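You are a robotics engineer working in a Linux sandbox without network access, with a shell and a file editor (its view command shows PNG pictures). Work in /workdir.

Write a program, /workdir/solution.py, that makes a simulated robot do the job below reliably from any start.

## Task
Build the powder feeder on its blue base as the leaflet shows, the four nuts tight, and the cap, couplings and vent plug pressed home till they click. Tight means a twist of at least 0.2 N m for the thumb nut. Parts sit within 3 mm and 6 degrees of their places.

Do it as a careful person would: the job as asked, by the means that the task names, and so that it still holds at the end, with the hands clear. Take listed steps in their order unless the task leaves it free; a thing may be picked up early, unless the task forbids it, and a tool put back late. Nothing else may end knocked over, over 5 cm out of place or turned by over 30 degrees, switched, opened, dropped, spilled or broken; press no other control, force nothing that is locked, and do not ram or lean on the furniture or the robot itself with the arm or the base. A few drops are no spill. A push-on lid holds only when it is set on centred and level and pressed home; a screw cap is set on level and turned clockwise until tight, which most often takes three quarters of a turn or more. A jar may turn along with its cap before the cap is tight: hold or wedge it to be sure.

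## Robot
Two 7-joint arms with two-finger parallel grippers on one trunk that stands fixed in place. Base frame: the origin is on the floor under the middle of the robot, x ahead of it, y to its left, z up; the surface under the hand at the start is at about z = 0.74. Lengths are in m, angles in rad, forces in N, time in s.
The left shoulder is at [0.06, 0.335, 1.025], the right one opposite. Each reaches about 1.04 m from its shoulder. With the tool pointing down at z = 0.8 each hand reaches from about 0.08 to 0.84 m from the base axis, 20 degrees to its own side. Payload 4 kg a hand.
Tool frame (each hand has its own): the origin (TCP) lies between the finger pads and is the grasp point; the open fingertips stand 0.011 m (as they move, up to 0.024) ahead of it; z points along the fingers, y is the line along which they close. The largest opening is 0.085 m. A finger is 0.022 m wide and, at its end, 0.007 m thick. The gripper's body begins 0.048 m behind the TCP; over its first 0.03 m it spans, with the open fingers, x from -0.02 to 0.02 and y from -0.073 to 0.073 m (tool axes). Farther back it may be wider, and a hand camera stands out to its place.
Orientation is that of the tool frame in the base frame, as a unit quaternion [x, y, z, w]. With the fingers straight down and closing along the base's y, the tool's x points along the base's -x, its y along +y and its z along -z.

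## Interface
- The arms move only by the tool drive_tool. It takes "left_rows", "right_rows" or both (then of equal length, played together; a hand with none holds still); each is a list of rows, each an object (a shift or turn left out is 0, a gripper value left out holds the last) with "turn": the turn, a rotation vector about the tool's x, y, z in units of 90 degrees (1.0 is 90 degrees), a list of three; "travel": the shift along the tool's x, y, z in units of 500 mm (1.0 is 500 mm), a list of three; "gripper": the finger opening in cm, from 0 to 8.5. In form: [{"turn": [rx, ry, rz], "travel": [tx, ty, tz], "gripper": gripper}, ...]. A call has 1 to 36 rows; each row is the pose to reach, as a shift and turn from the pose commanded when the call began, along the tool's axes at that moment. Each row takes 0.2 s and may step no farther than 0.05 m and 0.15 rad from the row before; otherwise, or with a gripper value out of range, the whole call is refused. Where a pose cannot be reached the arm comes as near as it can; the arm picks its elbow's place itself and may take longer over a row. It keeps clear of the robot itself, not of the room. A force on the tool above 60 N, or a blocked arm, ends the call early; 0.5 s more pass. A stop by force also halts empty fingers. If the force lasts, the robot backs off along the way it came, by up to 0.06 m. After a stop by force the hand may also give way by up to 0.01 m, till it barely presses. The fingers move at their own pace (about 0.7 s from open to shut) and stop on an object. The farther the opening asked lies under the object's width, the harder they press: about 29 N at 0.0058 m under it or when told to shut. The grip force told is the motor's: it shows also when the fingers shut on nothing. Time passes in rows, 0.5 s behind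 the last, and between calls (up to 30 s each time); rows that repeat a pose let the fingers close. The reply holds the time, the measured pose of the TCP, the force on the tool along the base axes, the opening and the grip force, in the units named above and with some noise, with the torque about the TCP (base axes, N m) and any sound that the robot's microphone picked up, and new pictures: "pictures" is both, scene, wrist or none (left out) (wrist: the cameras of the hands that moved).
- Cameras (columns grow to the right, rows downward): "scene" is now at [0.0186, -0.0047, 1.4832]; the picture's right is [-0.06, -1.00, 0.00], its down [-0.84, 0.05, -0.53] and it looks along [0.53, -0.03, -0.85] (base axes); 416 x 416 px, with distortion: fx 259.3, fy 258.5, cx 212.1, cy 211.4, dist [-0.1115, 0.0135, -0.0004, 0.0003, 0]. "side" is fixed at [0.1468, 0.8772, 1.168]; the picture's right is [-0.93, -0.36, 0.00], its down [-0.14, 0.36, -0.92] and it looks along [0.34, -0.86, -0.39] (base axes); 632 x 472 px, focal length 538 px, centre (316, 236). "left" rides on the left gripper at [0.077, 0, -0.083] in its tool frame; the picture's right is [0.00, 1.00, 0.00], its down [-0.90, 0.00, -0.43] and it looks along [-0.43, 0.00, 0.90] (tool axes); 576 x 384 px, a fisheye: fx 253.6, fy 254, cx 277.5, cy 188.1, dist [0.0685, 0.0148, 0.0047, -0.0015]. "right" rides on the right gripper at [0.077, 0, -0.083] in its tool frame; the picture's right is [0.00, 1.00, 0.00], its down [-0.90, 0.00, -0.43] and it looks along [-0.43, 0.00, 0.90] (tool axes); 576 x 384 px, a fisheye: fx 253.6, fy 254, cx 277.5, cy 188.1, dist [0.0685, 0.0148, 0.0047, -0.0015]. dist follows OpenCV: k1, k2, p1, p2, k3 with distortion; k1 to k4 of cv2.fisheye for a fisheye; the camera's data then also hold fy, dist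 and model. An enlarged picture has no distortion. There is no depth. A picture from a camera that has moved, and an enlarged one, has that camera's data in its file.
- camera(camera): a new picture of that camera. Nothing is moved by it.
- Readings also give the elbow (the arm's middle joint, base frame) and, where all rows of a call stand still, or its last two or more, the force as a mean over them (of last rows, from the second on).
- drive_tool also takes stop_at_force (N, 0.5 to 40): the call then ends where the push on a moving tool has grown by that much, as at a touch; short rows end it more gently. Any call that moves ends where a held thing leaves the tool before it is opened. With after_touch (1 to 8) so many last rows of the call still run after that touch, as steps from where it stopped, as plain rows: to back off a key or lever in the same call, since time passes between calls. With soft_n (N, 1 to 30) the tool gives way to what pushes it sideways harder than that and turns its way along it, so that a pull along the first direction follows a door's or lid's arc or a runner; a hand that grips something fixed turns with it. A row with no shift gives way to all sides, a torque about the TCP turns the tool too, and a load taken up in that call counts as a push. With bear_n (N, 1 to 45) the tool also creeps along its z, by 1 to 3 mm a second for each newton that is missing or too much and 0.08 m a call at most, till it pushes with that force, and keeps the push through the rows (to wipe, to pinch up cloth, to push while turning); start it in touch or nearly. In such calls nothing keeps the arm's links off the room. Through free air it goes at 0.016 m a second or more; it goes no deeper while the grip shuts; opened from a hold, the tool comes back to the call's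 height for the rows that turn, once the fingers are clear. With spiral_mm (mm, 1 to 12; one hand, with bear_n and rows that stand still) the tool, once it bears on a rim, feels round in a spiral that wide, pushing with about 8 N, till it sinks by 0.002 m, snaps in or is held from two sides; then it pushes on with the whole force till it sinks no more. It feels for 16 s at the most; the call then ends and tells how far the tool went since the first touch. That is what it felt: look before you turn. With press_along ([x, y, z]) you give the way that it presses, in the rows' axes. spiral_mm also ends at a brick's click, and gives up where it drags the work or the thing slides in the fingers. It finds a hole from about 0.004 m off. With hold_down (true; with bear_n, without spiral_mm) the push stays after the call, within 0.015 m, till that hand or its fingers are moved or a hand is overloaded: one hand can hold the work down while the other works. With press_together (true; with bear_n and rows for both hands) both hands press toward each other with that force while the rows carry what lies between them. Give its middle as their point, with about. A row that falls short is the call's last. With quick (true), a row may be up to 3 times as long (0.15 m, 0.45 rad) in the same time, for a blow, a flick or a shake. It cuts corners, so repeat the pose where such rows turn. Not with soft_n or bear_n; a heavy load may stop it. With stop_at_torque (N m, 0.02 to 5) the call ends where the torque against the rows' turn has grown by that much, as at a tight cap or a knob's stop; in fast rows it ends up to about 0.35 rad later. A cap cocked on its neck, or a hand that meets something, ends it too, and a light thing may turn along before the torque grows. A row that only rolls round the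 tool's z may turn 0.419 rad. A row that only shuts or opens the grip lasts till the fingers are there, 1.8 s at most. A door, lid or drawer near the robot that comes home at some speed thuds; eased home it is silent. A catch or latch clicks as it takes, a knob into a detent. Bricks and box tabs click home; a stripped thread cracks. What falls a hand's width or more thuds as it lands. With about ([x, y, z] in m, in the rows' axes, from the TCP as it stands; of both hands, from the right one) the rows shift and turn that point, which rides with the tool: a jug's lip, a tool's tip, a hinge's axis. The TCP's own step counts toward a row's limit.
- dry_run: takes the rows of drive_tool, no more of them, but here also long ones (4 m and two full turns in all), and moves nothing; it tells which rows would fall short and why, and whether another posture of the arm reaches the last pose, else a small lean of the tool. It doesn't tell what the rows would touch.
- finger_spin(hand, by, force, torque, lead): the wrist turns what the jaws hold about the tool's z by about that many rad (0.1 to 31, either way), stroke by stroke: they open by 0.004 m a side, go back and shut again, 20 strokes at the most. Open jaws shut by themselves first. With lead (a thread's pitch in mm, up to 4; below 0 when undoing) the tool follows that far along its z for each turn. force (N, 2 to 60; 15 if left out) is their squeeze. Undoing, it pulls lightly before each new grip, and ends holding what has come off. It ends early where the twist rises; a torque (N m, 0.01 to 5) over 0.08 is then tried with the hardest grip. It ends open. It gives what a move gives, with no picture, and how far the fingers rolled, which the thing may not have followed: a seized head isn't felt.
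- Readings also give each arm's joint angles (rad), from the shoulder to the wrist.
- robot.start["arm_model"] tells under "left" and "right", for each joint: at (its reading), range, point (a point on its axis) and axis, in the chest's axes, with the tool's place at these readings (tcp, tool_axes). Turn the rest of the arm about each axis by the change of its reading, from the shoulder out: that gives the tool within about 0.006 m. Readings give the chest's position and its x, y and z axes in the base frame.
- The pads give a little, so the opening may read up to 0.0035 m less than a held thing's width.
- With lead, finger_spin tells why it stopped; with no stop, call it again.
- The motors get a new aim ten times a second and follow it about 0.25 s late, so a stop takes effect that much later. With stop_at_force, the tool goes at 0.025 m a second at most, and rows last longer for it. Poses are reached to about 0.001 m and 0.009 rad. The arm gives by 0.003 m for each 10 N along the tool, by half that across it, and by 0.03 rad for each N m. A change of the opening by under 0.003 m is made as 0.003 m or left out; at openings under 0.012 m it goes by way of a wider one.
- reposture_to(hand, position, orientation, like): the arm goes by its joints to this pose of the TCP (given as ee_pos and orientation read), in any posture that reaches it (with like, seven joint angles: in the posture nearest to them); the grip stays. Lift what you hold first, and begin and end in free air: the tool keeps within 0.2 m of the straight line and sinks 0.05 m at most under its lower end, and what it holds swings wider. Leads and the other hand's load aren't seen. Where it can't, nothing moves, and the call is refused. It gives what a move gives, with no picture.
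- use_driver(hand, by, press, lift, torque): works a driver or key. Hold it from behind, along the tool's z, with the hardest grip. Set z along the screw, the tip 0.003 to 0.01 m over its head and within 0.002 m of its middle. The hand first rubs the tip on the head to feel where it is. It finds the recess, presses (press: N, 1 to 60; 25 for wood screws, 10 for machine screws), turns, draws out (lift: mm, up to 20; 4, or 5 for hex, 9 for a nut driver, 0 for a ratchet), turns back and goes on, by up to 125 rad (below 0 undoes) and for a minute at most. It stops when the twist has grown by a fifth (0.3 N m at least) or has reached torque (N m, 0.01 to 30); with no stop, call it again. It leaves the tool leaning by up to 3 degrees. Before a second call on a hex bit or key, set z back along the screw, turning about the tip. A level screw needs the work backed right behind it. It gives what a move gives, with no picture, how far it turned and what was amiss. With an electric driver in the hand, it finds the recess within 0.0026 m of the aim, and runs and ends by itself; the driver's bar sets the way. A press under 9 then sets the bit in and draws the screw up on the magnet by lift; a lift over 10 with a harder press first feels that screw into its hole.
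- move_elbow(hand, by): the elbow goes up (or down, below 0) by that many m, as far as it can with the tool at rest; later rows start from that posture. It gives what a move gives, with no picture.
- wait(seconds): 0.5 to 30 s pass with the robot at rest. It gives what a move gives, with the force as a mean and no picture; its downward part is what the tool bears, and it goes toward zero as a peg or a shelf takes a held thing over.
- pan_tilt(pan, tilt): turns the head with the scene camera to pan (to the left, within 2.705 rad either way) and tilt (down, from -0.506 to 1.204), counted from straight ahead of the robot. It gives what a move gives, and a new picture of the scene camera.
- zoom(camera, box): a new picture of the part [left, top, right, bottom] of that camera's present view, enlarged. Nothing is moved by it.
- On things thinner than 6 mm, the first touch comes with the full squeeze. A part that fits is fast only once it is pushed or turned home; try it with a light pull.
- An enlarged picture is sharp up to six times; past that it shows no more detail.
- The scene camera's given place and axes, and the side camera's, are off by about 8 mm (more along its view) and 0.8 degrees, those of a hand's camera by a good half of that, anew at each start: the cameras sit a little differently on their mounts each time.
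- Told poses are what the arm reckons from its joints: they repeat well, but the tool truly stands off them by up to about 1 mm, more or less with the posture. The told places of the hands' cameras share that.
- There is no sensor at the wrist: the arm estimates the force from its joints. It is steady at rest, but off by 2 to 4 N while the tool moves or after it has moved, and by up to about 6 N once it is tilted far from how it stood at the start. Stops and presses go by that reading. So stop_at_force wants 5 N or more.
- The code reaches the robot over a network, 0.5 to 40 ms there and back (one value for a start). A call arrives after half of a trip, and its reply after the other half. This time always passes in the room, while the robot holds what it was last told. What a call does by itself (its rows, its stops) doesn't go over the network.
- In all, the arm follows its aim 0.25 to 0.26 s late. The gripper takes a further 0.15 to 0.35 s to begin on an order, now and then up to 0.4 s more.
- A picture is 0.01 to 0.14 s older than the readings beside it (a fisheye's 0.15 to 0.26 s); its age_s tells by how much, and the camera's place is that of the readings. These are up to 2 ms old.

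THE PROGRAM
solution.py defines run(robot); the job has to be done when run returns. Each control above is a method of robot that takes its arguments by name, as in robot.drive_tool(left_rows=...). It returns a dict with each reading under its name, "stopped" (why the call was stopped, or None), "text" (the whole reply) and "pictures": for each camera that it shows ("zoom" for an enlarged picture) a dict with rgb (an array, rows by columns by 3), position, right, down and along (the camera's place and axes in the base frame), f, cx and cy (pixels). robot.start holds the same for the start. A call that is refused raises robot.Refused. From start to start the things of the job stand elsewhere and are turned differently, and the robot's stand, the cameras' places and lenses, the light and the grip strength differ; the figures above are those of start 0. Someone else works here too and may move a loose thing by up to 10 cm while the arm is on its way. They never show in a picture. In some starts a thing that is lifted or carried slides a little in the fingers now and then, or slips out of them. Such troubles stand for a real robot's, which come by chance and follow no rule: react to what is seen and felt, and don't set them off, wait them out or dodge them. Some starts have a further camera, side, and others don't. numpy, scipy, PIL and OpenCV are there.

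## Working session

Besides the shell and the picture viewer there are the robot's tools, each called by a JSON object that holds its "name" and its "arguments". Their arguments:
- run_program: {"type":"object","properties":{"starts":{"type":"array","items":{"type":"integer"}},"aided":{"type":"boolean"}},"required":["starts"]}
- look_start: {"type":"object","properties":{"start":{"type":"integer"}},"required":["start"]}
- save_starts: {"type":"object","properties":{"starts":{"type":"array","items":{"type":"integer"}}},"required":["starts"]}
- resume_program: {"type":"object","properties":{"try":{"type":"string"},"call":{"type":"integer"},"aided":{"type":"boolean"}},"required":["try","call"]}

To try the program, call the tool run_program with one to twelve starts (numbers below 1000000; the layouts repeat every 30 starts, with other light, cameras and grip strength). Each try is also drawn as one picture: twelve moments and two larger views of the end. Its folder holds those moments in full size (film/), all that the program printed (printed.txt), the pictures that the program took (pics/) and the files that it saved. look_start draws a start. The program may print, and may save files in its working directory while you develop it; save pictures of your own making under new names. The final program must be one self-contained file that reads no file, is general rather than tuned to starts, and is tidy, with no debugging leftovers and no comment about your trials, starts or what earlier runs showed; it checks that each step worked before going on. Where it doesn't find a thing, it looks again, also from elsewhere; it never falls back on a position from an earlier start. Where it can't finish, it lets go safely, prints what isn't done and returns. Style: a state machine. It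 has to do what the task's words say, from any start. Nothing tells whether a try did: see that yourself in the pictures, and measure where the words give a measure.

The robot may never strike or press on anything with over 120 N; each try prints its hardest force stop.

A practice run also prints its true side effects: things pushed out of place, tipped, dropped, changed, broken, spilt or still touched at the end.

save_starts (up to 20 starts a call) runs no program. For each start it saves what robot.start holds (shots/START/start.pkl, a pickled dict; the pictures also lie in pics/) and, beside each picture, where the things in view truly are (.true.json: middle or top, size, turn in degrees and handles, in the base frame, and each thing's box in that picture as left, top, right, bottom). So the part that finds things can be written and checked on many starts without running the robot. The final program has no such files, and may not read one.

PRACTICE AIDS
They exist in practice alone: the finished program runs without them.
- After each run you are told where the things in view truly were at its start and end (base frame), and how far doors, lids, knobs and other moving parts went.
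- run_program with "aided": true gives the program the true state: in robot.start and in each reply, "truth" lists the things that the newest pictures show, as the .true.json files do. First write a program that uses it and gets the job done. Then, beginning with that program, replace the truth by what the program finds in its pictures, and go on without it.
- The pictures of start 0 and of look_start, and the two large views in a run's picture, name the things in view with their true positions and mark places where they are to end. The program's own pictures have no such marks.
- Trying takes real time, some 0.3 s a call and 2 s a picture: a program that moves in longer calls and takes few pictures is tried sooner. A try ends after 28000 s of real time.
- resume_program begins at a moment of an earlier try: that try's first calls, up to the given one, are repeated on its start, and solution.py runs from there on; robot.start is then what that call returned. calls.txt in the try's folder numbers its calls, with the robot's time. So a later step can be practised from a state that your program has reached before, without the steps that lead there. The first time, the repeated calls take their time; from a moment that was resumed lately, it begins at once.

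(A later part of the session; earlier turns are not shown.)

```bash
cd /workdir && for s in 2 4 17; do echo "=== $s"; grep -B9 -A6 -m1 'does not reach' runs/017_start$s/log.txt | cut -c1-330; done; echo === 21; grep -B22 -A8 -m1 'does not reach' runs/017_start21/log.txt | cut -c1-330
```

```text
=== 2
140 154s   move_ l n0 {'hand': 'left', 'by': 0.3} [641.5 545.3 806. ] F [ 0.5 -0.8 -3.9] w26.7 g36 j [1.09 1.56 0.27] left hand out of reach, approached as far as the arm can: row 1
141 155s    truth metering disc [ 642.  544.  844. -138.    0.]
141 155s   drive l n20  [641.8 544.2 866. ] F [-0.6  0.4 -2.1] w26.7 g36 j [1.04 1.76 0.26] left hand out of reach, approached as far as the arm can: row 3 (row 3: joint 1 at its end (1 is at the shoulder); short by 0.03 m and 0.0 rad)
142 156s   move_ l n0 {'hand': 'left', 'by': 0.3} [641.3 544.  866.4] F [ 0.1  0.4 -3. ] w26.7 g36 j [1.04 1.71 0.25] left hand out of reach, approached as far as the arm can: row 1
143 157s    truth metering disc [ 642.  543.  854. -139.    0.]
143 157s   drive l n19  [641.5 543.3 875.4] F [-0.5 -0.3 -3.1] w26.7 g36 j [1.03 1.72 0.26] left hand out of reach, approached as far as the arm can: row 1 (row 1: joint 1 at its end (1 is at the shoulder); short by 0.018 m and 0.0 rad)
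144 158s   move_ l n0 {'hand': 'left', 'by': 0.3} [641.6 543.1 875.7] F [-0.3 -0.4 -3.1] w26.7 g35 j [1.03 1.72 0.26] left hand out of reach, approached as far as the arm can: row 1
145 159s    truth metering disc [ 642.  542.  863. -139.    0.]
145 159s   drive l n18  [641.9 542.4 884.3] F [ 0.4  0.5 -3.5] w26.7 g36 j [1.02 1.73 0.25] left hand out of reach, approached as far as the arm can: row 1 (row 1: joint 1 at its end (1 is at the shoulder); short by 0.016 m and 0.0 rad)
145 159s !!! SETBACK ALIGN disc the left arm does not reach its goal
145 159s RECOVER disc cpu 32 swivel -83 3
146 160s    truth metering disc [ 642.  540.  873. -139.    0.]
146 160s   drive l n3  [641.9 540.1 894.6] F [ 0.9  1.5 -3.6] w26.7 g35 j [1.   1.73 0.24] left hand out of reach, approached as far as the arm can: row 2 (row 2: joint 1 at its end (1 is at the shoulder); short by 0.01 m and 0.0 rad)
146 160s CHOOSE disc cpu 32 swivel -81 3
146 160s >> disc l SET  c0.1 hc0.0 w27 | d624 t0 s0.00 room 25 | d541 t0 s0.00 room 11
146 160s ALIGN disc cpu 32 swivel -81 3
=== 4
201 236s   drive l n11  [596.2 370.  840.7] F [-2.1 -0.7  1.1] w36.0 g0 j [1.44 1.06 2.35] 
203 237s  inspect black shoe sup 0.88 [569.23 272.1  748.33] z-axis[14.23 55.25] yaw -14.4 eye 172
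203 237s PICK black shoe cpu 55 swivel -28 4
204 238s   move_ l n0 {'hand': 'left', 'by': 0.3} [596.1 370.8 840.8] F [-2.2  0.1  0. ] w36.0 g0 j [1.45 0.99 2.22] left hand out of reach, approached as far as the arm can: row 1
205 241s   drive l n8  [587.3 344.8 812.4] F [-1.7 -0.7  0.1] w36.0 g0 j [1.15 2.05 2.79] left hand out of reach, approached as far as the arm can: row 7 (row 7: joint 1, 6 at its end (1 is at the shoulder); short by 0.005 m and 0.122 rad)
206 241s   move_ l n0 {'hand': 'left', 'by': 0.3} [587.3 344.8 812.2] F [-1.7 -0.8  0.1] w36.0 g0 j [1.15 2.05 2.79] left hand out of reach, approached as far as the arm can: row 1
207 242s   drive l n2  [587.5 343.9 812.4] F [-1.6 -1.1 -0.4] w36.0 g0 j [1.15 2.05 2.79] left hand out of reach, approached as far as the arm can: row 1 (row 1: joint 1, 6 at its end (1 is at the shoulder); short by 0.004 m and 0.122 rad)
208 243s   move_ l n0 {'hand': 'left', 'by': 0.3} [587.4 344.  812.3] F [-1.7 -1.2 -0.5] w36.0 g0 j [1.15 2.05 2.79] left hand out of reach, approached as far as the arm can: row 1
209 244s   drive l n2  [586.5 342.7 812.2] F [-1.8 -1.6 -0.5] w36.0 g0 j [1.16 2.05 2.79] left hand out of reach, approached as far as the arm can: row 1 (row 1: joint 1, 6 at its end (1 is at the shoulder); short by 0.004 m and 0.122 rad)
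209 244s !!! SETBACK PICK black shoe the left arm does not reach its goal
209 244s RECOVER black shoe cpu 55 swivel -68 4
210 245s   drive l n3  [585.7 341.8 842.3] F [-0.4 -1.8  1.3] w36.0 g0 j [1.16 2.05 2.77] 
210 245s CHOOSE black shoe cpu 55 swivel -65 4
210 245s >> black shoe l PARK  c4.6 hc0.1 w22 | d576 t25 s0.46 room 25 | d438 t-60 s0.09 room 17
210 245s INSPECT black shoe cpu 57 swivel -65 4
211 247s   move_ l n0 {'hand': 'left', 'by': 0.3} [585.7 341.8 841.8] F [-0.5 -1.9  1.4] w36.0 g0 j [1.16 2.05 2.77] left hand out of reach, approached as far as the arm can: row 1
=== 17
175 221s ALIGN green coupling cpu 49 swivel -21 -25
176 225s   drive r n20  [ 608.7 -290.4  847.8] F [3.5 0.2 0.3] w16.0 g33 j [1.39 1.1  2.47] 
179 226s  align rack sup 0.89 [ 604.25 -161.67  739.85] z-axis[0. 0.] yaw 0.1 eye 204
180 228s   move_ r n0 {'hand': 'right', 'by': 0.3} [ 608.5 -290.6  847.9] F [3.  0.3 0.5] w16.0 g32 j [1.41 0.99 2.2 ] right hand out of reach, approached as far as the arm can: row 1
181 230s   drive r n9  [ 586.5 -255.2  814.4] F [ 1.6 -1.1 -0.1] w16.0 g33 j [0.93 2.05 2.74] right hand out of reach, approached as far as the arm can: row 8 (row 8: joint 1, 6 at its end (1 is at the shoulder); short by 0.006 m and 0.14 rad)
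182 231s   move_ r n0 {'hand': 'right', 'by': 0.3} [ 586.7 -255.1  814.8] F [ 1.6 -1.1 -0.1] w16.0 g33 j [0.93 2.05 2.74] right hand out of reach, approached as far as the arm can: row 1
183 232s   drive r n3  [ 585.6 -254.5  813.5] F [ 1.5 -1.4  0.3] w16.0 g33 j [0.93 2.05 2.74] right hand out of reach, approached as far as the arm can: row 1 (row 1: joint 1, 6 at its end (1 is at the shoulder); short by 0.003 m and 0.087 rad)
184 233s   move_ r n0 {'hand': 'right', 'by': 0.3} [ 585.2 -253.5  813.3] F [ 1.6 -1.4  0.2] w16.0 g33 j [0.93 2.05 2.74] right hand out of reach, approached as far as the arm can: row 1
185 233s   drive r n2  [ 585.1 -252.2  813.6] F [ 1.6 -1.3  0.3] w16.0 g33 j [0.94 2.05 2.74] right hand out of reach, approached as far as the arm can: row 1 (row 1: joint 1, 6 at its end (1 is at the shoulder); short by 0.004 m and 0.122 rad)
185 233s !!! SETBACK ALIGN green coupling the right arm does not reach its goal
185 233s RECOVER green coupling cpu 49 swivel -21 -52
186 235s   drive r n3  [ 583.2 -250.8  843.2] F [ 2.3 -1.4 -0.2] w16.0 g32 j [0.96 2.05 2.72] 
186 235s CHOOSE green coupling cpu 49 swivel -21 -49
186 235s >> green coupling r PARK rack c6.9 hc0.2 w16 | d593 t-25 s0.00 room 3 | d608 t65 s0.89 room 18
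186 235s ALIGN green coupling cpu 50 swivel -21 -49
187 236s   move_ r n0 {'hand': 'right', 'by': 0.3} [ 583.3 -250.8  843.1] F [ 2.3 -1.3 -0.2] w16.0 g33 j [0.96 2.05 2.72] right hand out of reach, approached as far as the arm can: row 1
=== 21
142 146s   drive l n5  [ 300.   560.2 1060.5] F [-0.1  0.6 -1.8] w84.7 g0 j [1.72 1.34 0.12] 
143 147s   move_ r n0 {'hand': 'right', 'by': 0.3} [ 299.9 -559.8 1061.4] F [ 0.4  2.5 -0.6] w85.1 g0 j [1.72 1.37 0.56] right hand out of reach, approached as far as the arm can: row 1
144 149s   drive r n8  [ 560.6 -570.6 1048.1] F [ 0.7  0.9 -0.1] w85.1 g0 j [1.2  1.64 1.1 ] 
150 151s   move_ r n0 {'hand': 'right', 'by': 0.3} [ 560.6 -570.3 1049.2] F [ 0.7  1.2 -0.3] w85.1 g0 j [1.2  1.64 1.1 ] right hand out of reach, approached as far as the arm can: row 1
151 153s   drive r n8  [ 559.9 -284.5 1049.8] F [ 0.   1.6 -0.7] w85.1 g0 j [1.42 1.58 0.66] 
157 158s   move_ r n0 {'hand': 'right', 'by': 0.3} [ 560.6 -285.  1049.8] F [-0.1  1.3 -1.3] w85.1 g0 j [1.43 1.2  0.1 ] right hand out of reach, approached as far as the arm can: row 1
158 161s   drive r n11  [ 299.5 -559.9 1059.9] F [ 1.3  1.  -0.1] w85.1 g0 j [1.72 1.38 0.57] 
159 165s   drive l n17  [ 559.     9.3 1051. ] F [ 0.5  0.5 -1.6] w84.7 g0 j [ 1.    1.52 -0.98] 
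165 170s   drive l n9  [ 560.2  315.  1050.3] F [ 1.4  0.  -0.4] w84.7 g0 j [ 1.42  1.3  -0.48] 
171 174s   drive l n9  [ 562.8  620.9 1049.8] F [ 1.1  0.8 -0.7] w84.7 g0 j [1.08 1.45 0.15] 
177 177s   drive l n8  [ 300.3  558.3 1059.7] F [ 1.5  0.4 -1.2] w84.7 g0 j [ 1.73  1.35 -0.01] 
178 180s   drive r n10  [ 651.6 -570.3 1035.6] F [-1.   1.  -0.5] w85.1 g0 j [1.31 1.34 1.15] 
183 181s  found sieve 0.78 [ 921.33 -363.07  750.  ] lean 0 yaw 0
183 181s CHOOSE funnel cpu 49 swivel 17 -52
183 181s >> funnel r SET  c2.2 hc0.1 w58 | d699 t-25 s0.55 room 21 | d622 t42 s0.09 room 15
183 181s INSPECT funnel cpu 49 swivel 17 -52
184 182s   move_ r n0 {'hand': 'right', 'by': 0.3} [ 651.4 -570.1 1036. ] F [-1.   1.2  0. ] w85.1 g0 j [1.31 1.33 1.16] right hand out of reach, approached as far as the arm can: row 1
185 185s   drive r n14  [ 679.1 -452.4  928.4] F [ 0.1  1.8 -1.4] w72.4 g0 j [ 1.02  1.98 -0.07] right hand out of reach, approached as far as the arm can: row 10 (row 10: joint 1 at its end (1 is at the shoulder); short by 0.016 m and 0.14 rad)
186 186s   move_ r n0 {'hand': 'right', 'by': 0.3} [ 679.  -452.6  928.8] F [ 0.2  1.8 -1.3] w72.4 g0 j [ 1.02  1.87 -0.07] right hand out of reach, approached as far as the arm can: row 1
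187 187s   drive r n5  [ 680.5 -444.5  921.8] F [-0.1  2.3 -0.3] w72.4 g0 j [ 1.    1.97 -0.15] right hand out of reach, approached as far as the arm can: row 1 (row 1: joint 1 at its end (1 is at the shoulder); short by 0.007 m and 0.052 rad)
188 188s   move_ r n0 {'hand': 'right', 'by': 0.3} [ 680.7 -444.6  922.6] F [-0.1  3.  -0.1] w72.4 g0 j [ 1.    1.92 -0.15] right hand out of reach, approached as far as the arm can: row 1
189 188s   drive r n5  [ 681.6 -437.5  916.6] F [0.4 2.6 0.2] w72.4 g0 j [ 0.98  1.91 -0.21] right hand out of reach, approached as far as the arm can: row 1 (row 1: joint 1 at its end (1 is at the shoulder); short by 0.006 m and 0.07 rad)
189 188s !!! SETBACK INSPECT funnel the right arm does not reach its goal
189 188s RECOVER funnel cpu 49 swivel 17 -81
190 189s   drive r n3  [ 681.4 -435.6  926.3] F [-0.2  2.5  0.2] w72.4 g0 j [ 0.96  1.92 -0.22] right hand out of reach, approached as far as the arm can: row 2 (row 2: joint 1 at its end (1 is at the shoulder); short by 0.01 m and 0.0 rad)
190 189s CHOOSE funnel cpu 49 swivel 17 -80
190 189s >> funnel r SET  c2.2 hc0.1 w58 | d699 t-25 s0.55 room 21 | d622 t42 s0.09 room 15
190 189s INSPECT funnel cpu 49 swivel 17 -80
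191 190s   move_ r n0 {'hand': 'right', 'by': 0.3} [ 681.5 -435.5  926.2] F [0.  2.6 0. ] w72.4 g0 j [ 0.96  1.92 -0.22] right hand out of reach, approached as far as the arm can: row 1
192 191s   drive r n5  [ 682.4 -429.4  921. ] F [ 0.9  2.4 -0.5] w72.4 g0 j [ 0.95  1.92 -0.27] right hand out of reach, approached as far as the arm can: row 1 (row 1: joint 1 at its end (1 is at the shoulder); short by 0.006 m and 0.052 rad)
193 192s   move_ r n0 {'hand': 'right', 'by': 0.3} [ 682.4 -429.5  920.9] F [ 0.9  2.3 -0.4] w72.4 g0 j [ 0.95  1.92 -0.27] right hand out of reach, approached as far as the arm can: row 1
```

```bash
cd /workdir && python - <<'E'
import pickle,numpy as np
np.set_printoptions(precision=3,suppress=True,linewidth=160)
d=pickle.load(open('shots/0/start.pkl','rb'))
for h in ('left','right'):
    m=d['arm_model'][h]
    for k,v in m.items(): print(h,k,np.array(v).tolist())
for s in range(30):
    d=pickle.load(open(f'shots/{s}/start.pkl','rb')); print(s,np.array(d['left_joint angles']),np.array(d['right_joint angles']))
E
head -30 runs/017_start21/calls.txt | cut -c1-250
```

```text
left at [0.02304, 0.3934, -0.68958, 1.47969, 0.2522, 1.35874, 2.41274]
left range [[-3.05433, 3.05433], [-2.19911, 2.19911], [-3.05433, 3.05433], [0.03491, 2.53073], [-3.05433, 3.05433], [-2.04204, 2.04204], [-3.05433, 3.05433]]
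left point [[0.06, 0.33, -0.1284], [0.0601, 0.3354, 0.0], [0.1409, 0.3399, 0.1943], [0.2176, 0.3332, 0.3902], [0.3659, 0.1928, 0.3479], [0.4431, 0.1237, 0.3256], [0.443, 0.1236, 0.1581]]
left axis [[0.0, 0.0, -1.0], [0.0231, 0.9997, 0.0], [0.3832, -0.0088, 0.9236], [0.6053, 0.7577, -0.2439], [0.7297, -0.6506, -0.2104], [0.6655, 0.7464, 0.0001], [0.0001, 0.0001, -1.0]]
left slides [False, False, False, False, False, False, False]
left tcp [0.443, 0.1236, 0.0161]
left tool_axes [[-1.0, -0.0008, -0.0001], [-0.0008, 1.0, 0.0001], [0.0001, 0.0001, -1.0]]
right at [-0.80128, 0.62134, -1.51146, 1.5619, 0.62081, 1.5413, 2.4281]
right range [[-3.05433, 3.05433], [-2.19911, 2.19911], [-3.05433, 3.05433], [0.03491, 2.53073], [-3.05433, 3.05433], [-2.04204, 2.04204], [-3.05433, 3.05433]]
right point [[0.06, -0.33, -0.1284], [0.0561, -0.3337, 0.0], [0.1368, -0.4261, 0.1711], [0.2187, -0.5101, 0.3458], [0.3725, -0.3693, 0.3439], [0.4523, -0.2997, 0.341], [0.4525, -0.2994, 0.1735]]
right axis [[0.0, 0.0, 1.0], [0.7182, 0.6958, 0.0], [-0.405, 0.418, -0.8131], [-0.5222, 0.6242, 0.5811], [-0.754, -0.6563, 0.0273], [-0.6565, 0.7543, -0.0006], [-0.002, -0.001, 1.0]]
right slides [False, False, False, False, False, False, False]
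right tcp [0.4528, -0.2992, 0.0315]
right tool_axes [[-1.0, -0.0027, -0.002], [-0.0027, 1.0, 0.001], [0.002, 0.001, -1.0]]
0 [ 0.023  0.393 -0.689  1.48   0.253  1.358  2.412] [-0.801  0.621 -1.511  1.562  0.621  1.541  2.428]
1 [ 0.208  0.347 -0.454  1.3    0.15   1.531  2.496] [-0.829  0.613 -1.525  1.557  0.613  1.555  2.443]
2 [-0.543  0.431 -1.328  1.545  0.419  1.492  2.344] [-0.037  0.538 -0.637  1.388  0.321  1.321  2.531]
3 [ 0.133  0.382 -0.548  1.47   0.201  1.347  2.449] [ 0.623  0.463  1.225  1.414 -0.433  1.56  -2.571]
4 [-0.693  0.489 -1.218  1.58   0.464  1.398  2.574] [ 0.     0.565 -0.691  1.255  0.351  1.438  2.485]
5 [-0.541  0.45  -1.033  1.543  0.393  1.374  2.615] [-0.248  0.546 -0.869  1.466  0.422  1.323  2.491]
6 [ 0.23   0.609 -0.461  1.162  0.26   1.426  2.487] [ 0.747  0.426  1.347  1.548 -0.417  1.499 -2.529]
7 [-0.021  0.3   -0.604  1.532  0.171  1.363  2.543] [-0.436  0.529 -1.004  1.567  0.457  1.3    2.512]
8 [ 0.347  0.401 -0.34   1.332  0.133  1.429  2.461] [-0.908  0.642 -1.602  1.6    0.641  1.566  2.435]
9 [ 0.044  0.291 -0.518  1.538  0.147  1.351  2.566] [-0.124  0.569 -0.78   1.403  0.401  1.33   2.47 ]
10 [ 0.052  0.237 -0.445  1.529  0.105  1.398  2.637] [-0.52   0.569 -1.138  1.576  0.529  1.337  2.457]
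11 [ 0.082  0.548 -0.524  1.325  0.272  1.337  2.538] [-0.689  0.593 -1.421  1.466  0.585  1.574  2.44 ]
12 [-0.023  0.499 -0.571  1.386  0.269  1.332  2.585] [-0.424  0.548 -1.056  1.501  0.482  1.372  2.477]
13 [ 0.22   0.37  -0.456  1.367  0.162  1.44   2.47 ] [-0.396  0.552 -1.004  1.538  0.475  1.316  2.48 ]
14 [ 0.098  0.309 -0.511  1.417  0.15   1.454  2.534] [-0.623  0.602 -1.271  1.6    0.583  1.379  2.426]
15 [-0.024  0.269 -0.571  1.525  0.145  1.391  2.585] [-0.586  0.606 -1.351  1.44   0.588  1.553  2.412]
16 [ 0.026  0.532 -0.583  1.316  0.29   1.375  2.541] [-0.229  0.527 -0.878  1.358  0.4    1.438  2.508]
17 [-0.03   0.358 -0.377  1.421  0.131  1.388  2.793] [-0.611  0.574 -1.293  1.503  0.553  1.478  2.452]
18 [ 0.133  0.368 -0.553  1.401  0.192  1.426  2.459] [-0.723  0.667 -1.299  1.59   0.649  1.388  2.498]
19 [-0.079  0.365 -0.428  1.473  0.15   1.337  2.784] [-0.443  0.538 -1.016  1.581  0.471  1.285  2.499]
20 [ 0.414  0.468  1.033  1.506 -0.405  1.396 -2.499] [ 0.326  0.407 -0.358  1.377  0.14   1.384  2.457]
21 [ 0.243  0.363 -0.429  1.318  0.15   1.491  2.482] [-0.562  0.548 -1.21   1.497  0.513  1.449  2.482]
22 [-0.129  0.422 -0.571  1.459  0.23   1.326  2.684] [-0.284  0.492 -0.892  1.375  0.379  1.45   2.55 ]
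23 [-0.115  0.447 -0.623  1.382  0.26   1.395  2.634] [-0.401  0.567 -1.082  1.457  0.503  1.414  2.449]
24 [ 0.229  0.632 -0.51   1.133  0.293  1.445  2.452] [-0.627  0.56  -1.126  1.504  0.51   1.396  2.615]
25 [ 2.419 -0.749  1.443  1.475  0.754  1.728  2.264] [ 0.222  0.342 -0.428  1.307  0.14   1.522  2.506]
26 [-0.351  0.222 -0.527  1.459  0.113  1.491  2.965] [ 0.127  0.356 -0.565  1.309  0.187  1.529  2.47 ]
27 [-0.679  0.6   -1.169  1.566  0.564  1.353  2.59 ] [ 0.23   0.375 -0.461  1.326  0.164  1.478  2.464]
28 [-0.213  0.417 -0.695  1.379  0.264  1.442  2.667] [ 0.077  0.375 -0.604  1.473  0.215  1.361  2.447]
29 [ 0.033  0.162 -0.367  1.515  0.058  1.477  2.74 ] [-0.044  0.552 -0.709  1.309  0.353  1.405  2.498]
1 5.0 s drive_tool
2 6.9 s drive_tool
3 12.0 s drive_tool
4 12.9 s drive_tool
5 13.9 s wait
6 13.9 s zoom
7 13.9 s zoom
8 14.0 s zoom
9 14.0 s zoom
10 15.1 s drive_tool
11 16.1 s wait
12 16.1 s zoom
13 17.4 s drive_tool
14 18.4 s wait
15 18.4 s zoom
16 20.0 s drive_tool
17 21.0 s wait
18 21.0 s zoom
19 24.0 s drive_tool
20 25.0 s wait
21 25.0 s zoom
22 25.0 s zoom
23 25.0 s zoom
24 25.0 s zoom
25 26.4 s drive_tool
26 27.4 s wait
27 27.4 s zoom
28 28.5 s drive_tool
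29 29.5 s wait
30 29.5 s zoom
```

```bash
cd /workdir && grep -A200 -m1 '>> cover' runs/017_start2/log.txt | cut -c1-230 | head -130
```

```text
232 255s >> cover l SET  c0.5 hc0.1 w40 | d396 t-18 s0.10 room 25 | d541 t-18 s0.22 room 25
232 255s INSPECT cover cpu 39 swivel -26 3
233 257s   move_ l n0 {'hand': 'left', 'by': 0.3} [549.7 153.4 864.7] F [0.6 0.6 0.8] w18.9 g0 j [1.51 0.98 0.16] left hand out of reach, approached as far as the arm can: row 1
234 260s   drive l n14  [426.6 321.6 856.1] F [ 0.2 -0.4  2.4] w54.0 g0 j [1.97 0.77 1.33] 
237 261s  inspect cover sup 0.85 [433.6  268.63 740.16] z-axis[0. 0.] yaw 95.7 eye 180
237 261s PICK cover cpu 40 swivel -18 3
238 263s   drive l n3  [404.2 260.6 810.8] F [-0.6  1.5  1.4] w54.0 g0 j [2.02 0.68 1.18] 
241 264s  confirm cover sup 0.76 [433.37 268.61 740.13] z-axis[0. 0.] yaw 95.5 eye 170
242 266s   drive l n4 {'stop_at_force': 10.0} [403.4 261.2 799.8] F [-0.7  1.8  0.7] w54.0 g0 j [2.03 0.64 1.19] 
243 268s   drive l n8 {'stop_at_force': 10.0} [403.9 261.5 776.4] F [0.  0.8 1.1] w54.0 g0 j [2.04 0.58 1.19] 
243 268s  sink left -0.6 xy [-0.05  0.26] rot [ 0.33 -0.15  0.15]
244 270s   drive l n1  [403.6 261.3 776.5] F [-0.7  0.9  0.5] w39.9 g35 j [2.04 0.58 1.2 ] 
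246 270s  load [ 0.08  0.03 -0.84] [-0.08  0.09 -0.44]
247 272s    truth chamber cover [433. 268. 791.  96.   0.]
247 272s   drive l n3  [403.5 261.4 811.4] F [-0.9  1.9 -4.6] w39.9 g36 j [2.02 0.68 1.21] 
247 272s ALIGN cover cpu 40 swivel -19 3
248 278s    truth chamber cover [496.  72. 915. -98.  13.]
248 278s   drive l n28  [524.6  65.6 941.6] F [-0.8  1.4 -4.9] w39.6 g36 j [ 1.33  1.45 -1.21] 
249 280s    truth chamber cover [506.  37. 923. -84.   6.]
249 280s   drive l n5  [536.1  46.8 948. ] F [ 0.3  0.2 -5.5] w39.6 g36 j [ 1.42  1.47 -1.26] 
252 281s  align base sup 0.79 [534.92  99.95 740.05] z-axis[0. 0.] yaw -90.1 eye 269
253 284s   move_ l n0 {'hand': 'left', 'by': 0.3} [535.7  47.7 947.8] F [-0.2  0.5 -5.1] w39.6 g36 j [ 1.44  1.1  -1.6 ] left hand out of reach, approached as far as the arm can: row 1
254 285s    truth chamber cover [534.  94. 872. -84.   6.]
254 285s   drive l n3  [564.3 103.  896.9] F [ 1.1  0.7 -5.5] w39.6 g35 j [ 1.47  1.14 -1.29] 
256 286s  measure_load cover sup 0.21 [534.19  99.48 861.22] z-axis[0.28 0.38] yaw -89.6 eye 145
256 286s  measure_load cover sup 0.34 [534.26  95.66 856.98] z-axis[0.18 5.23] yaw -90.0 eye 151
256 286s  load [-2.16  0.    5.22] [-0.01 -5.19 -0.09]
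256 286s CHOOSE cover cpu 41 swivel -23 3
256 286s >> cover l SET  c0.4 hc0.1 w40 | d385 t-13 s0.27 room 25 | d551 t-13 s0.33 room 25
256 286s ALIGN cover cpu 41 swivel -23 3
257 287s    truth chamber cover [505.  31. 917. -85.   1.]
257 287s   drive l n3  [535.2  37.5 943.1] F [-0.2  0.2 -4.8] w39.6 g36 j [ 1.37  1.25 -1.53] 
260 288s  align base sup 0.83 [534.99  99.83 739.72] z-axis[0. 0.] yaw -90.1 eye 270
261 290s   move_ l n0 {'hand': 'left', 'by': 0.3} [534.9  37.9 943. ] F [-0.4  0.1 -4.4] w39.6 g36 j [ 1.38  1.15 -1.66] left hand out of reach, approached as far as the arm can: row 1
262 292s    truth chamber cover [536.  97. 876. -84.   1.]
262 292s   drive l n3  [565.2 103.8 902. ] F [-0.5  0.4 -5.1] w39.6 g36 j [ 1.42  1.18 -1.38] 
264 292s  measure_load cover sup 0.37 [534.83  99.63 860.76] z-axis[0.07 0.27] yaw -89.7 eye 151
264 292s  measure_load cover sup 0.37 [534.82  99.03 860.51] z-axis[0.1  0.48] yaw -89.5 eye 151
264 292s  load [ 0.   -0.06 -0.01] [-0.01 -0.46 -0.04]
266 292s  confirm base sup 0.64 [534.98  99.8  739.81] z-axis[0. 0.] yaw -90.1 eye 251
266 292s INSERT cover cpu 42 swivel -27 3
267 294s    truth chamber cover [536.  97. 869. -85.   1.]
267 294s   drive l n3 {'stop_at_force': 10.0} [565.5 103.2 894.6] F [-1.2  1.4 -5.1] w39.6 g36 j [ 1.42  1.17 -1.36] 
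268 295s    truth chamber cover [535.  96. 866. -85.   1.]
268 295s   drive l n1 {'stop_at_force': 10.0} [565.3 102.8 892.1] F [-0.7  0.8 -5.4] w39.6 g35 j [ 1.43  1.16 -1.36] 
269 296s    truth chamber cover [534.  97. 864. -85.   1.]
269 296s   drive l n1 {'stop_at_force': 10.0} [564.3 103.9 889.3] F [-0.9  1.  -5. ] w39.6 g36 j [ 1.43  1.16 -1.36] 
270 297s   drive l n10 {'stop_at_force': 10.0} [564.7 103.7 888.5] F [-1.   1.  -3.2] w39.6 g36 j [ 1.43  1.17 -1.35] stopped in row 4 (left hand): the force on the tool changed by as much as was asked; the commanded pose now lies
270 297s  sink left 25.7 xy [-0.31  0.39] rot [ 0.5  -0.4   0.14]
272 298s  measure_load cover sup 0.37 [534.35 100.35 847.99] z-axis[ 0.27 -0.33] yaw -90.2 eye 151
272 298s  measure_load cover sup 0.37 [534.35 100.12 847.9 ] z-axis[ 0.28 -0.14] yaw -90.3 eye 151
272 298s  load [-0.06  0.01 -0.01] [-0.01  0.1  -0.17]
273 300s   drive l n10 {'stop_at_force': 10.0} [564.7 103.6 888.4] F [-0.4  1.7 -2.7] w39.6 g36 j [ 1.43  1.16 -1.35] stopped in row 4 (left hand): the force on the tool changed by as much as was asked; the commanded pose now lies
273 300s  sink left 25.6 xy [-0.29  0.25] rot [0.18 0.19 0.08]
274 317s    truth chamber cover [536.  90. 863. -75.   0.]
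274 317s   drive l n12 {'bear_n': 12, 'press_along': [0.214, 0.001, 0.977], 'spiral_mm': 3} [565.3 101.8 885.6] F [1.3 2.1 4.7] w38.4 g36 j [ 1.43  1.19 -1.33] the left tool went since the first touch: [0.0005, -0.002, -0.0026]
274 317s !!! SETBACK INSERT cover the cover stays 23 mm above its seat
274 317s RECOVER cover cpu 42 swivel -32 3
275 318s    truth chamber cover [536.  90. 891. -76.   0.]
275 318s   drive l n3  [565.  100.9 913.4] F [ 0.3  1.2 -5.9] w38.4 g36 j [ 1.39  1.25 -1.35] 
275 318s CHOOSE cover cpu 42 swivel -33 3
275 318s >> cover l SET  c1.9 hc0.1 w40 | d384 t-13 s0.29 room 25 | d552 t-13 s0.33 room 25
275 318s ALIGN cover cpu 42 swivel -33 3
276 320s   move_ l n0 {'hand': 'left', 'by': 0.3} [565.  101.4 913.4] F [ 1.1  2.  -5.7] w38.4 g36 j [ 1.41  1.1  -1.55] left hand out of reach, approached as far as the arm can: row 1
277 321s    truth chamber cover [505.  25. 920. -76.   1.]
277 321s   drive l n3  [534.8  36.8 943.1] F [ 0.9  0.5 -5.8] w38.4 g36 j [ 1.37  1.19 -1.6 ] 
280 322s  align base sup 0.82 [534.94  99.9  739.79] z-axis[0. 0.] yaw -90.1 eye 270
281 323s    truth chamber cover [536.  92. 879. -76.   1.]
281 323s   drive l n3  [564.8 103.6 901.4] F [ 0.2 -1.1 -5.2] w38.4 g36 j [ 1.42  1.17 -1.38] 
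283 324s  measure_load cover sup 0.12 [534.76 100.19 860.85] z-axis[0.04 0.57] yaw -90.3 eye 151
283 324s  measure_load cover sup 0.27 [534.79  98.82 862.98] z-axis[0.01 0.79] yaw -90.5 eye 150
283 324s !!! SETBACK ALIGN cover the cover does not sit well in the hand
283 324s RECOVER cover cpu 43 swivel -26 3
284 326s    truth chamber cover [535.  92. 909. -76.   1.]
284 326s   drive l n3  [564.4 103.6 932.1] F [ 0.1 -0.2 -6.4] w38.4 g36 j [ 1.37  1.23 -1.43] 
284 326s CHOOSE cover cpu 43 swivel -25 3
284 326s >> cover l PARK  c0.0 hc0.1 w40 | d384 t-13 s0.29 room 25 | d508 t-13 s0.00 room 25
284 326s ALIGN cover cpu 43 swivel -25 3
285 330s    truth chamber cover [493. 403. 775. 180.   1.]
285 330s   drive l n19  [496.3 371.9 797.4] F [ 0.3 -0.2 -4.1] w38.4 g36 j [1.62 1.07 0.81] 
287 331s  measure_load cover sup 0.11 [500.12 402.   757.02] z-axis[ 0.35 -0.16] yaw 165.7 eye 151
287 331s  measure_load cover sup 0.28 [499.55 402.12 759.57] z-axis[ 0.62 -0.14] yaw 165.3 eye 149
287 331s  load [-1.14  0.03 -2.37] [ 0.   -0.53  0.05]
287 331s INSERT cover cpu 43 swivel -32 3
288 333s    truth chamber cover [494. 403. 766. 179.   0.]
288 333s   drive l n4 {'stop_at_force': 10.0} [496.8 372.4 788.5] F [ 0.  -0.1 -4.7] w38.4 g36 j [1.64 1.04 0.83] 
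289 334s    truth chamber cover [494. 403. 763. 179.   0.]
289 334s   drive l n2 {'stop_at_force': 10.0} [497.  372.2 785.6] F [ 0.3  0.7 -4.8] w38.4 g36 j [1.64 1.03 0.83] 
290 334s    truth chamber cover [493. 402. 760. 179.   0.]
290 334s   drive l n1 {'stop_at_force': 10.0} [496.7 371.5 782.1] F [ 0.1  0.5 -5.2] w38.4 g36 j [1.64 1.03 0.84] 
291 335s    truth chamber cover [495. 403. 756. 179.   0.]
291 335s   drive l n2 {'stop_at_force': 10.0} [497.7 372.1 779. ] F [ 0.2  0.2 -1. ] w38.4 g36 j [1.64 1.01 0.84] 
291 335s  sink left 0.6 xy [0.71 0.06] rot [ 0.08  0.3  -0.23]
291 335s RELEASE cover cpu 43 swivel -32 3
292 337s   drive l n1  [497.7 372.  779.1] F [ 0.4  0.4 -0.1] w54.3 g0 j [1.64 1.02 0.84] 
293 338s   drive l n3  [496.9 371.9 810.9] F [-0.4  1.8  0.5] w54.3 g0 j [1.63 1.08 0.83] 
293 338s CHOOSE cover cpu 43 swivel -33 3
293 338s >> cover l SET  c1.9 hc0.1 w40 | d535 t-18 s0.00 room 25 | d541 t-18 s0.22 room 25
293 338s INSPECT cover cpu 43 swivel -33 3
294 340s   move_ l n0 {'hand': 'left', 'by': 0.3} [497.3 372.2 810. ] F [-1.2  1.1 -0.4] w54.3 g0 j [1.63 0.99 0.59] left hand out of reach, approached as far as the arm can: row 1
295 341s   drive l n3  [448.7 414.1 857.1] F [0.7 0.4 0.3] w54.3 g0 j [1.65 1.19 0.82] 
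298 342s  inspect cover sup 0.36 [500.2  402.16 740.37] z-axis[0. 0.] yaw 168.0 eye 180
298 342s PICK cover cpu 44 swivel -30 3
299 344s   move_ l n0 {'hand': 'left', 'by': 0.3} [448.7 414.5 856.8] F [0.9 0.6 0.7] w54.3 g0 j [1.65 1.15 0.67] left hand out of reach, approached as far as the arm can: row 1
300 346s   drive l n3  [498.9 373.1 811. ] F [-0.9  1.6  0.8] w54.3 g0 j [1.49 1.28 0.58] 
303 347s  confirm cover sup 0.80 [494.32 402.87 740.19] z-axis[0. 0.] yaw 179.3 eye 170
304 349s   drive l n4 {'stop_at_force': 10.0} [498.7 373.2 799.6] F [0.3 0.7 1.2] w54.3 g0 j [1.49 1.25 0.58] 
305 351s   drive l n8 {'stop_at_force': 10.0} [498.7 373.6 777.3] F [0.4 0.7 1.1] w54.3 g0 j [1.5  1.22 0.6 ] 
305 351s  sink left 0.3 xy [0.25 0.78] rot [0.01 0.05 0.  ]
306 352s   drive l n1  [499.  372.7 777.3] F [0.4 1.  0.7] w39.9 g36 j [1.5  1.22 0.6 ] 
308 353s  load [0.01 0.04 0.17] [-0.01  0.09 -0.01]
309 355s    truth chamber cover [494. 402. 791. 179.   0.]
309 355s   drive l n3  [498.8 372.5 811.9] F [-0.5  0.7 -6.2] w39.9 g36 j [1.48 1.28 0.58] 
309 355s ALIGN cover cpu 45 swivel -35 3
310 356s   move_ l n0 {'hand': 'left', 'by': 0.3} [499.  373.3 812.4] F [-0.1  1.2 -4.9] w39.9 g36 j [1.49 1.2  0.41] left hand out of reach, approached as far as the arm can: row 1
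311 360s    truth chamber cover [507.  41. 926. -90.   0.]
311 360s   drive l n16  [537.   45.8 946.8] F [-0.7 -0.4 -4.5] w39.9 g35 j [ 1.42  1.4  -1.31] 
314 361s  align base sup 0.78 [535.13  99.95 739.96] z-axis[0. 0.] yaw -90.1 eye 267
315 364s   move_ l n0 {'hand': 'left', 'by': 0.3} [537.3  46.3 947. ] F [-0.8  0.3 -5.5] w39.9 g36 j [ 1.45  1.06 -1.7 ] left hand out of reach, approached as far as the arm can: row 1
316 365s    truth chamber cover [535.  99. 877. -90.   0.]
316 365s   drive l n3  [564.5 103.7 898.4] F [-0.2  0.2 -5.6] w39.9 g36 j [ 1.47  1.08 -1.38] 
318 366s  measure_load cover sup 0.83 [535.    99.35 860.77] z-axis[0.1  0.12] yaw -89.9 eye 146
318 366s  measure_load cover sup 0.83 [535.    99.34 860.76] z-axis[0.11 0.12] yaw -89.9 eye 146
318 366s  load [-0.08  0.01  0.02] [-0.01 -0.22 -0.02]
320 366s  confirm base sup 0.64 [535.09  99.93 740.15] z-axis[0. 0.] yaw -90.1 eye 241
320 366s INSERT cover cpu 46 swivel -16 3
321 368s    truth chamber cover [535.  99. 870. -90.   0.]
321 368s   drive l n3 {'stop_at_force': 10.0} [565.6 104.1 891.2] F [ 0.  -0.4 -5.9] w39.9 g36 j [ 1.47  1.1  -1.32] 
322 369s    truth chamber cover [535. 100. 867. -90.   0.]
322 369s   drive l n2 {'stop_at_force': 10.0} [565.6 104.4 888.4] F [-0.1 -0.2 -5.6] w39.9 g36 j [ 1.48  1.12 -1.29] 
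```

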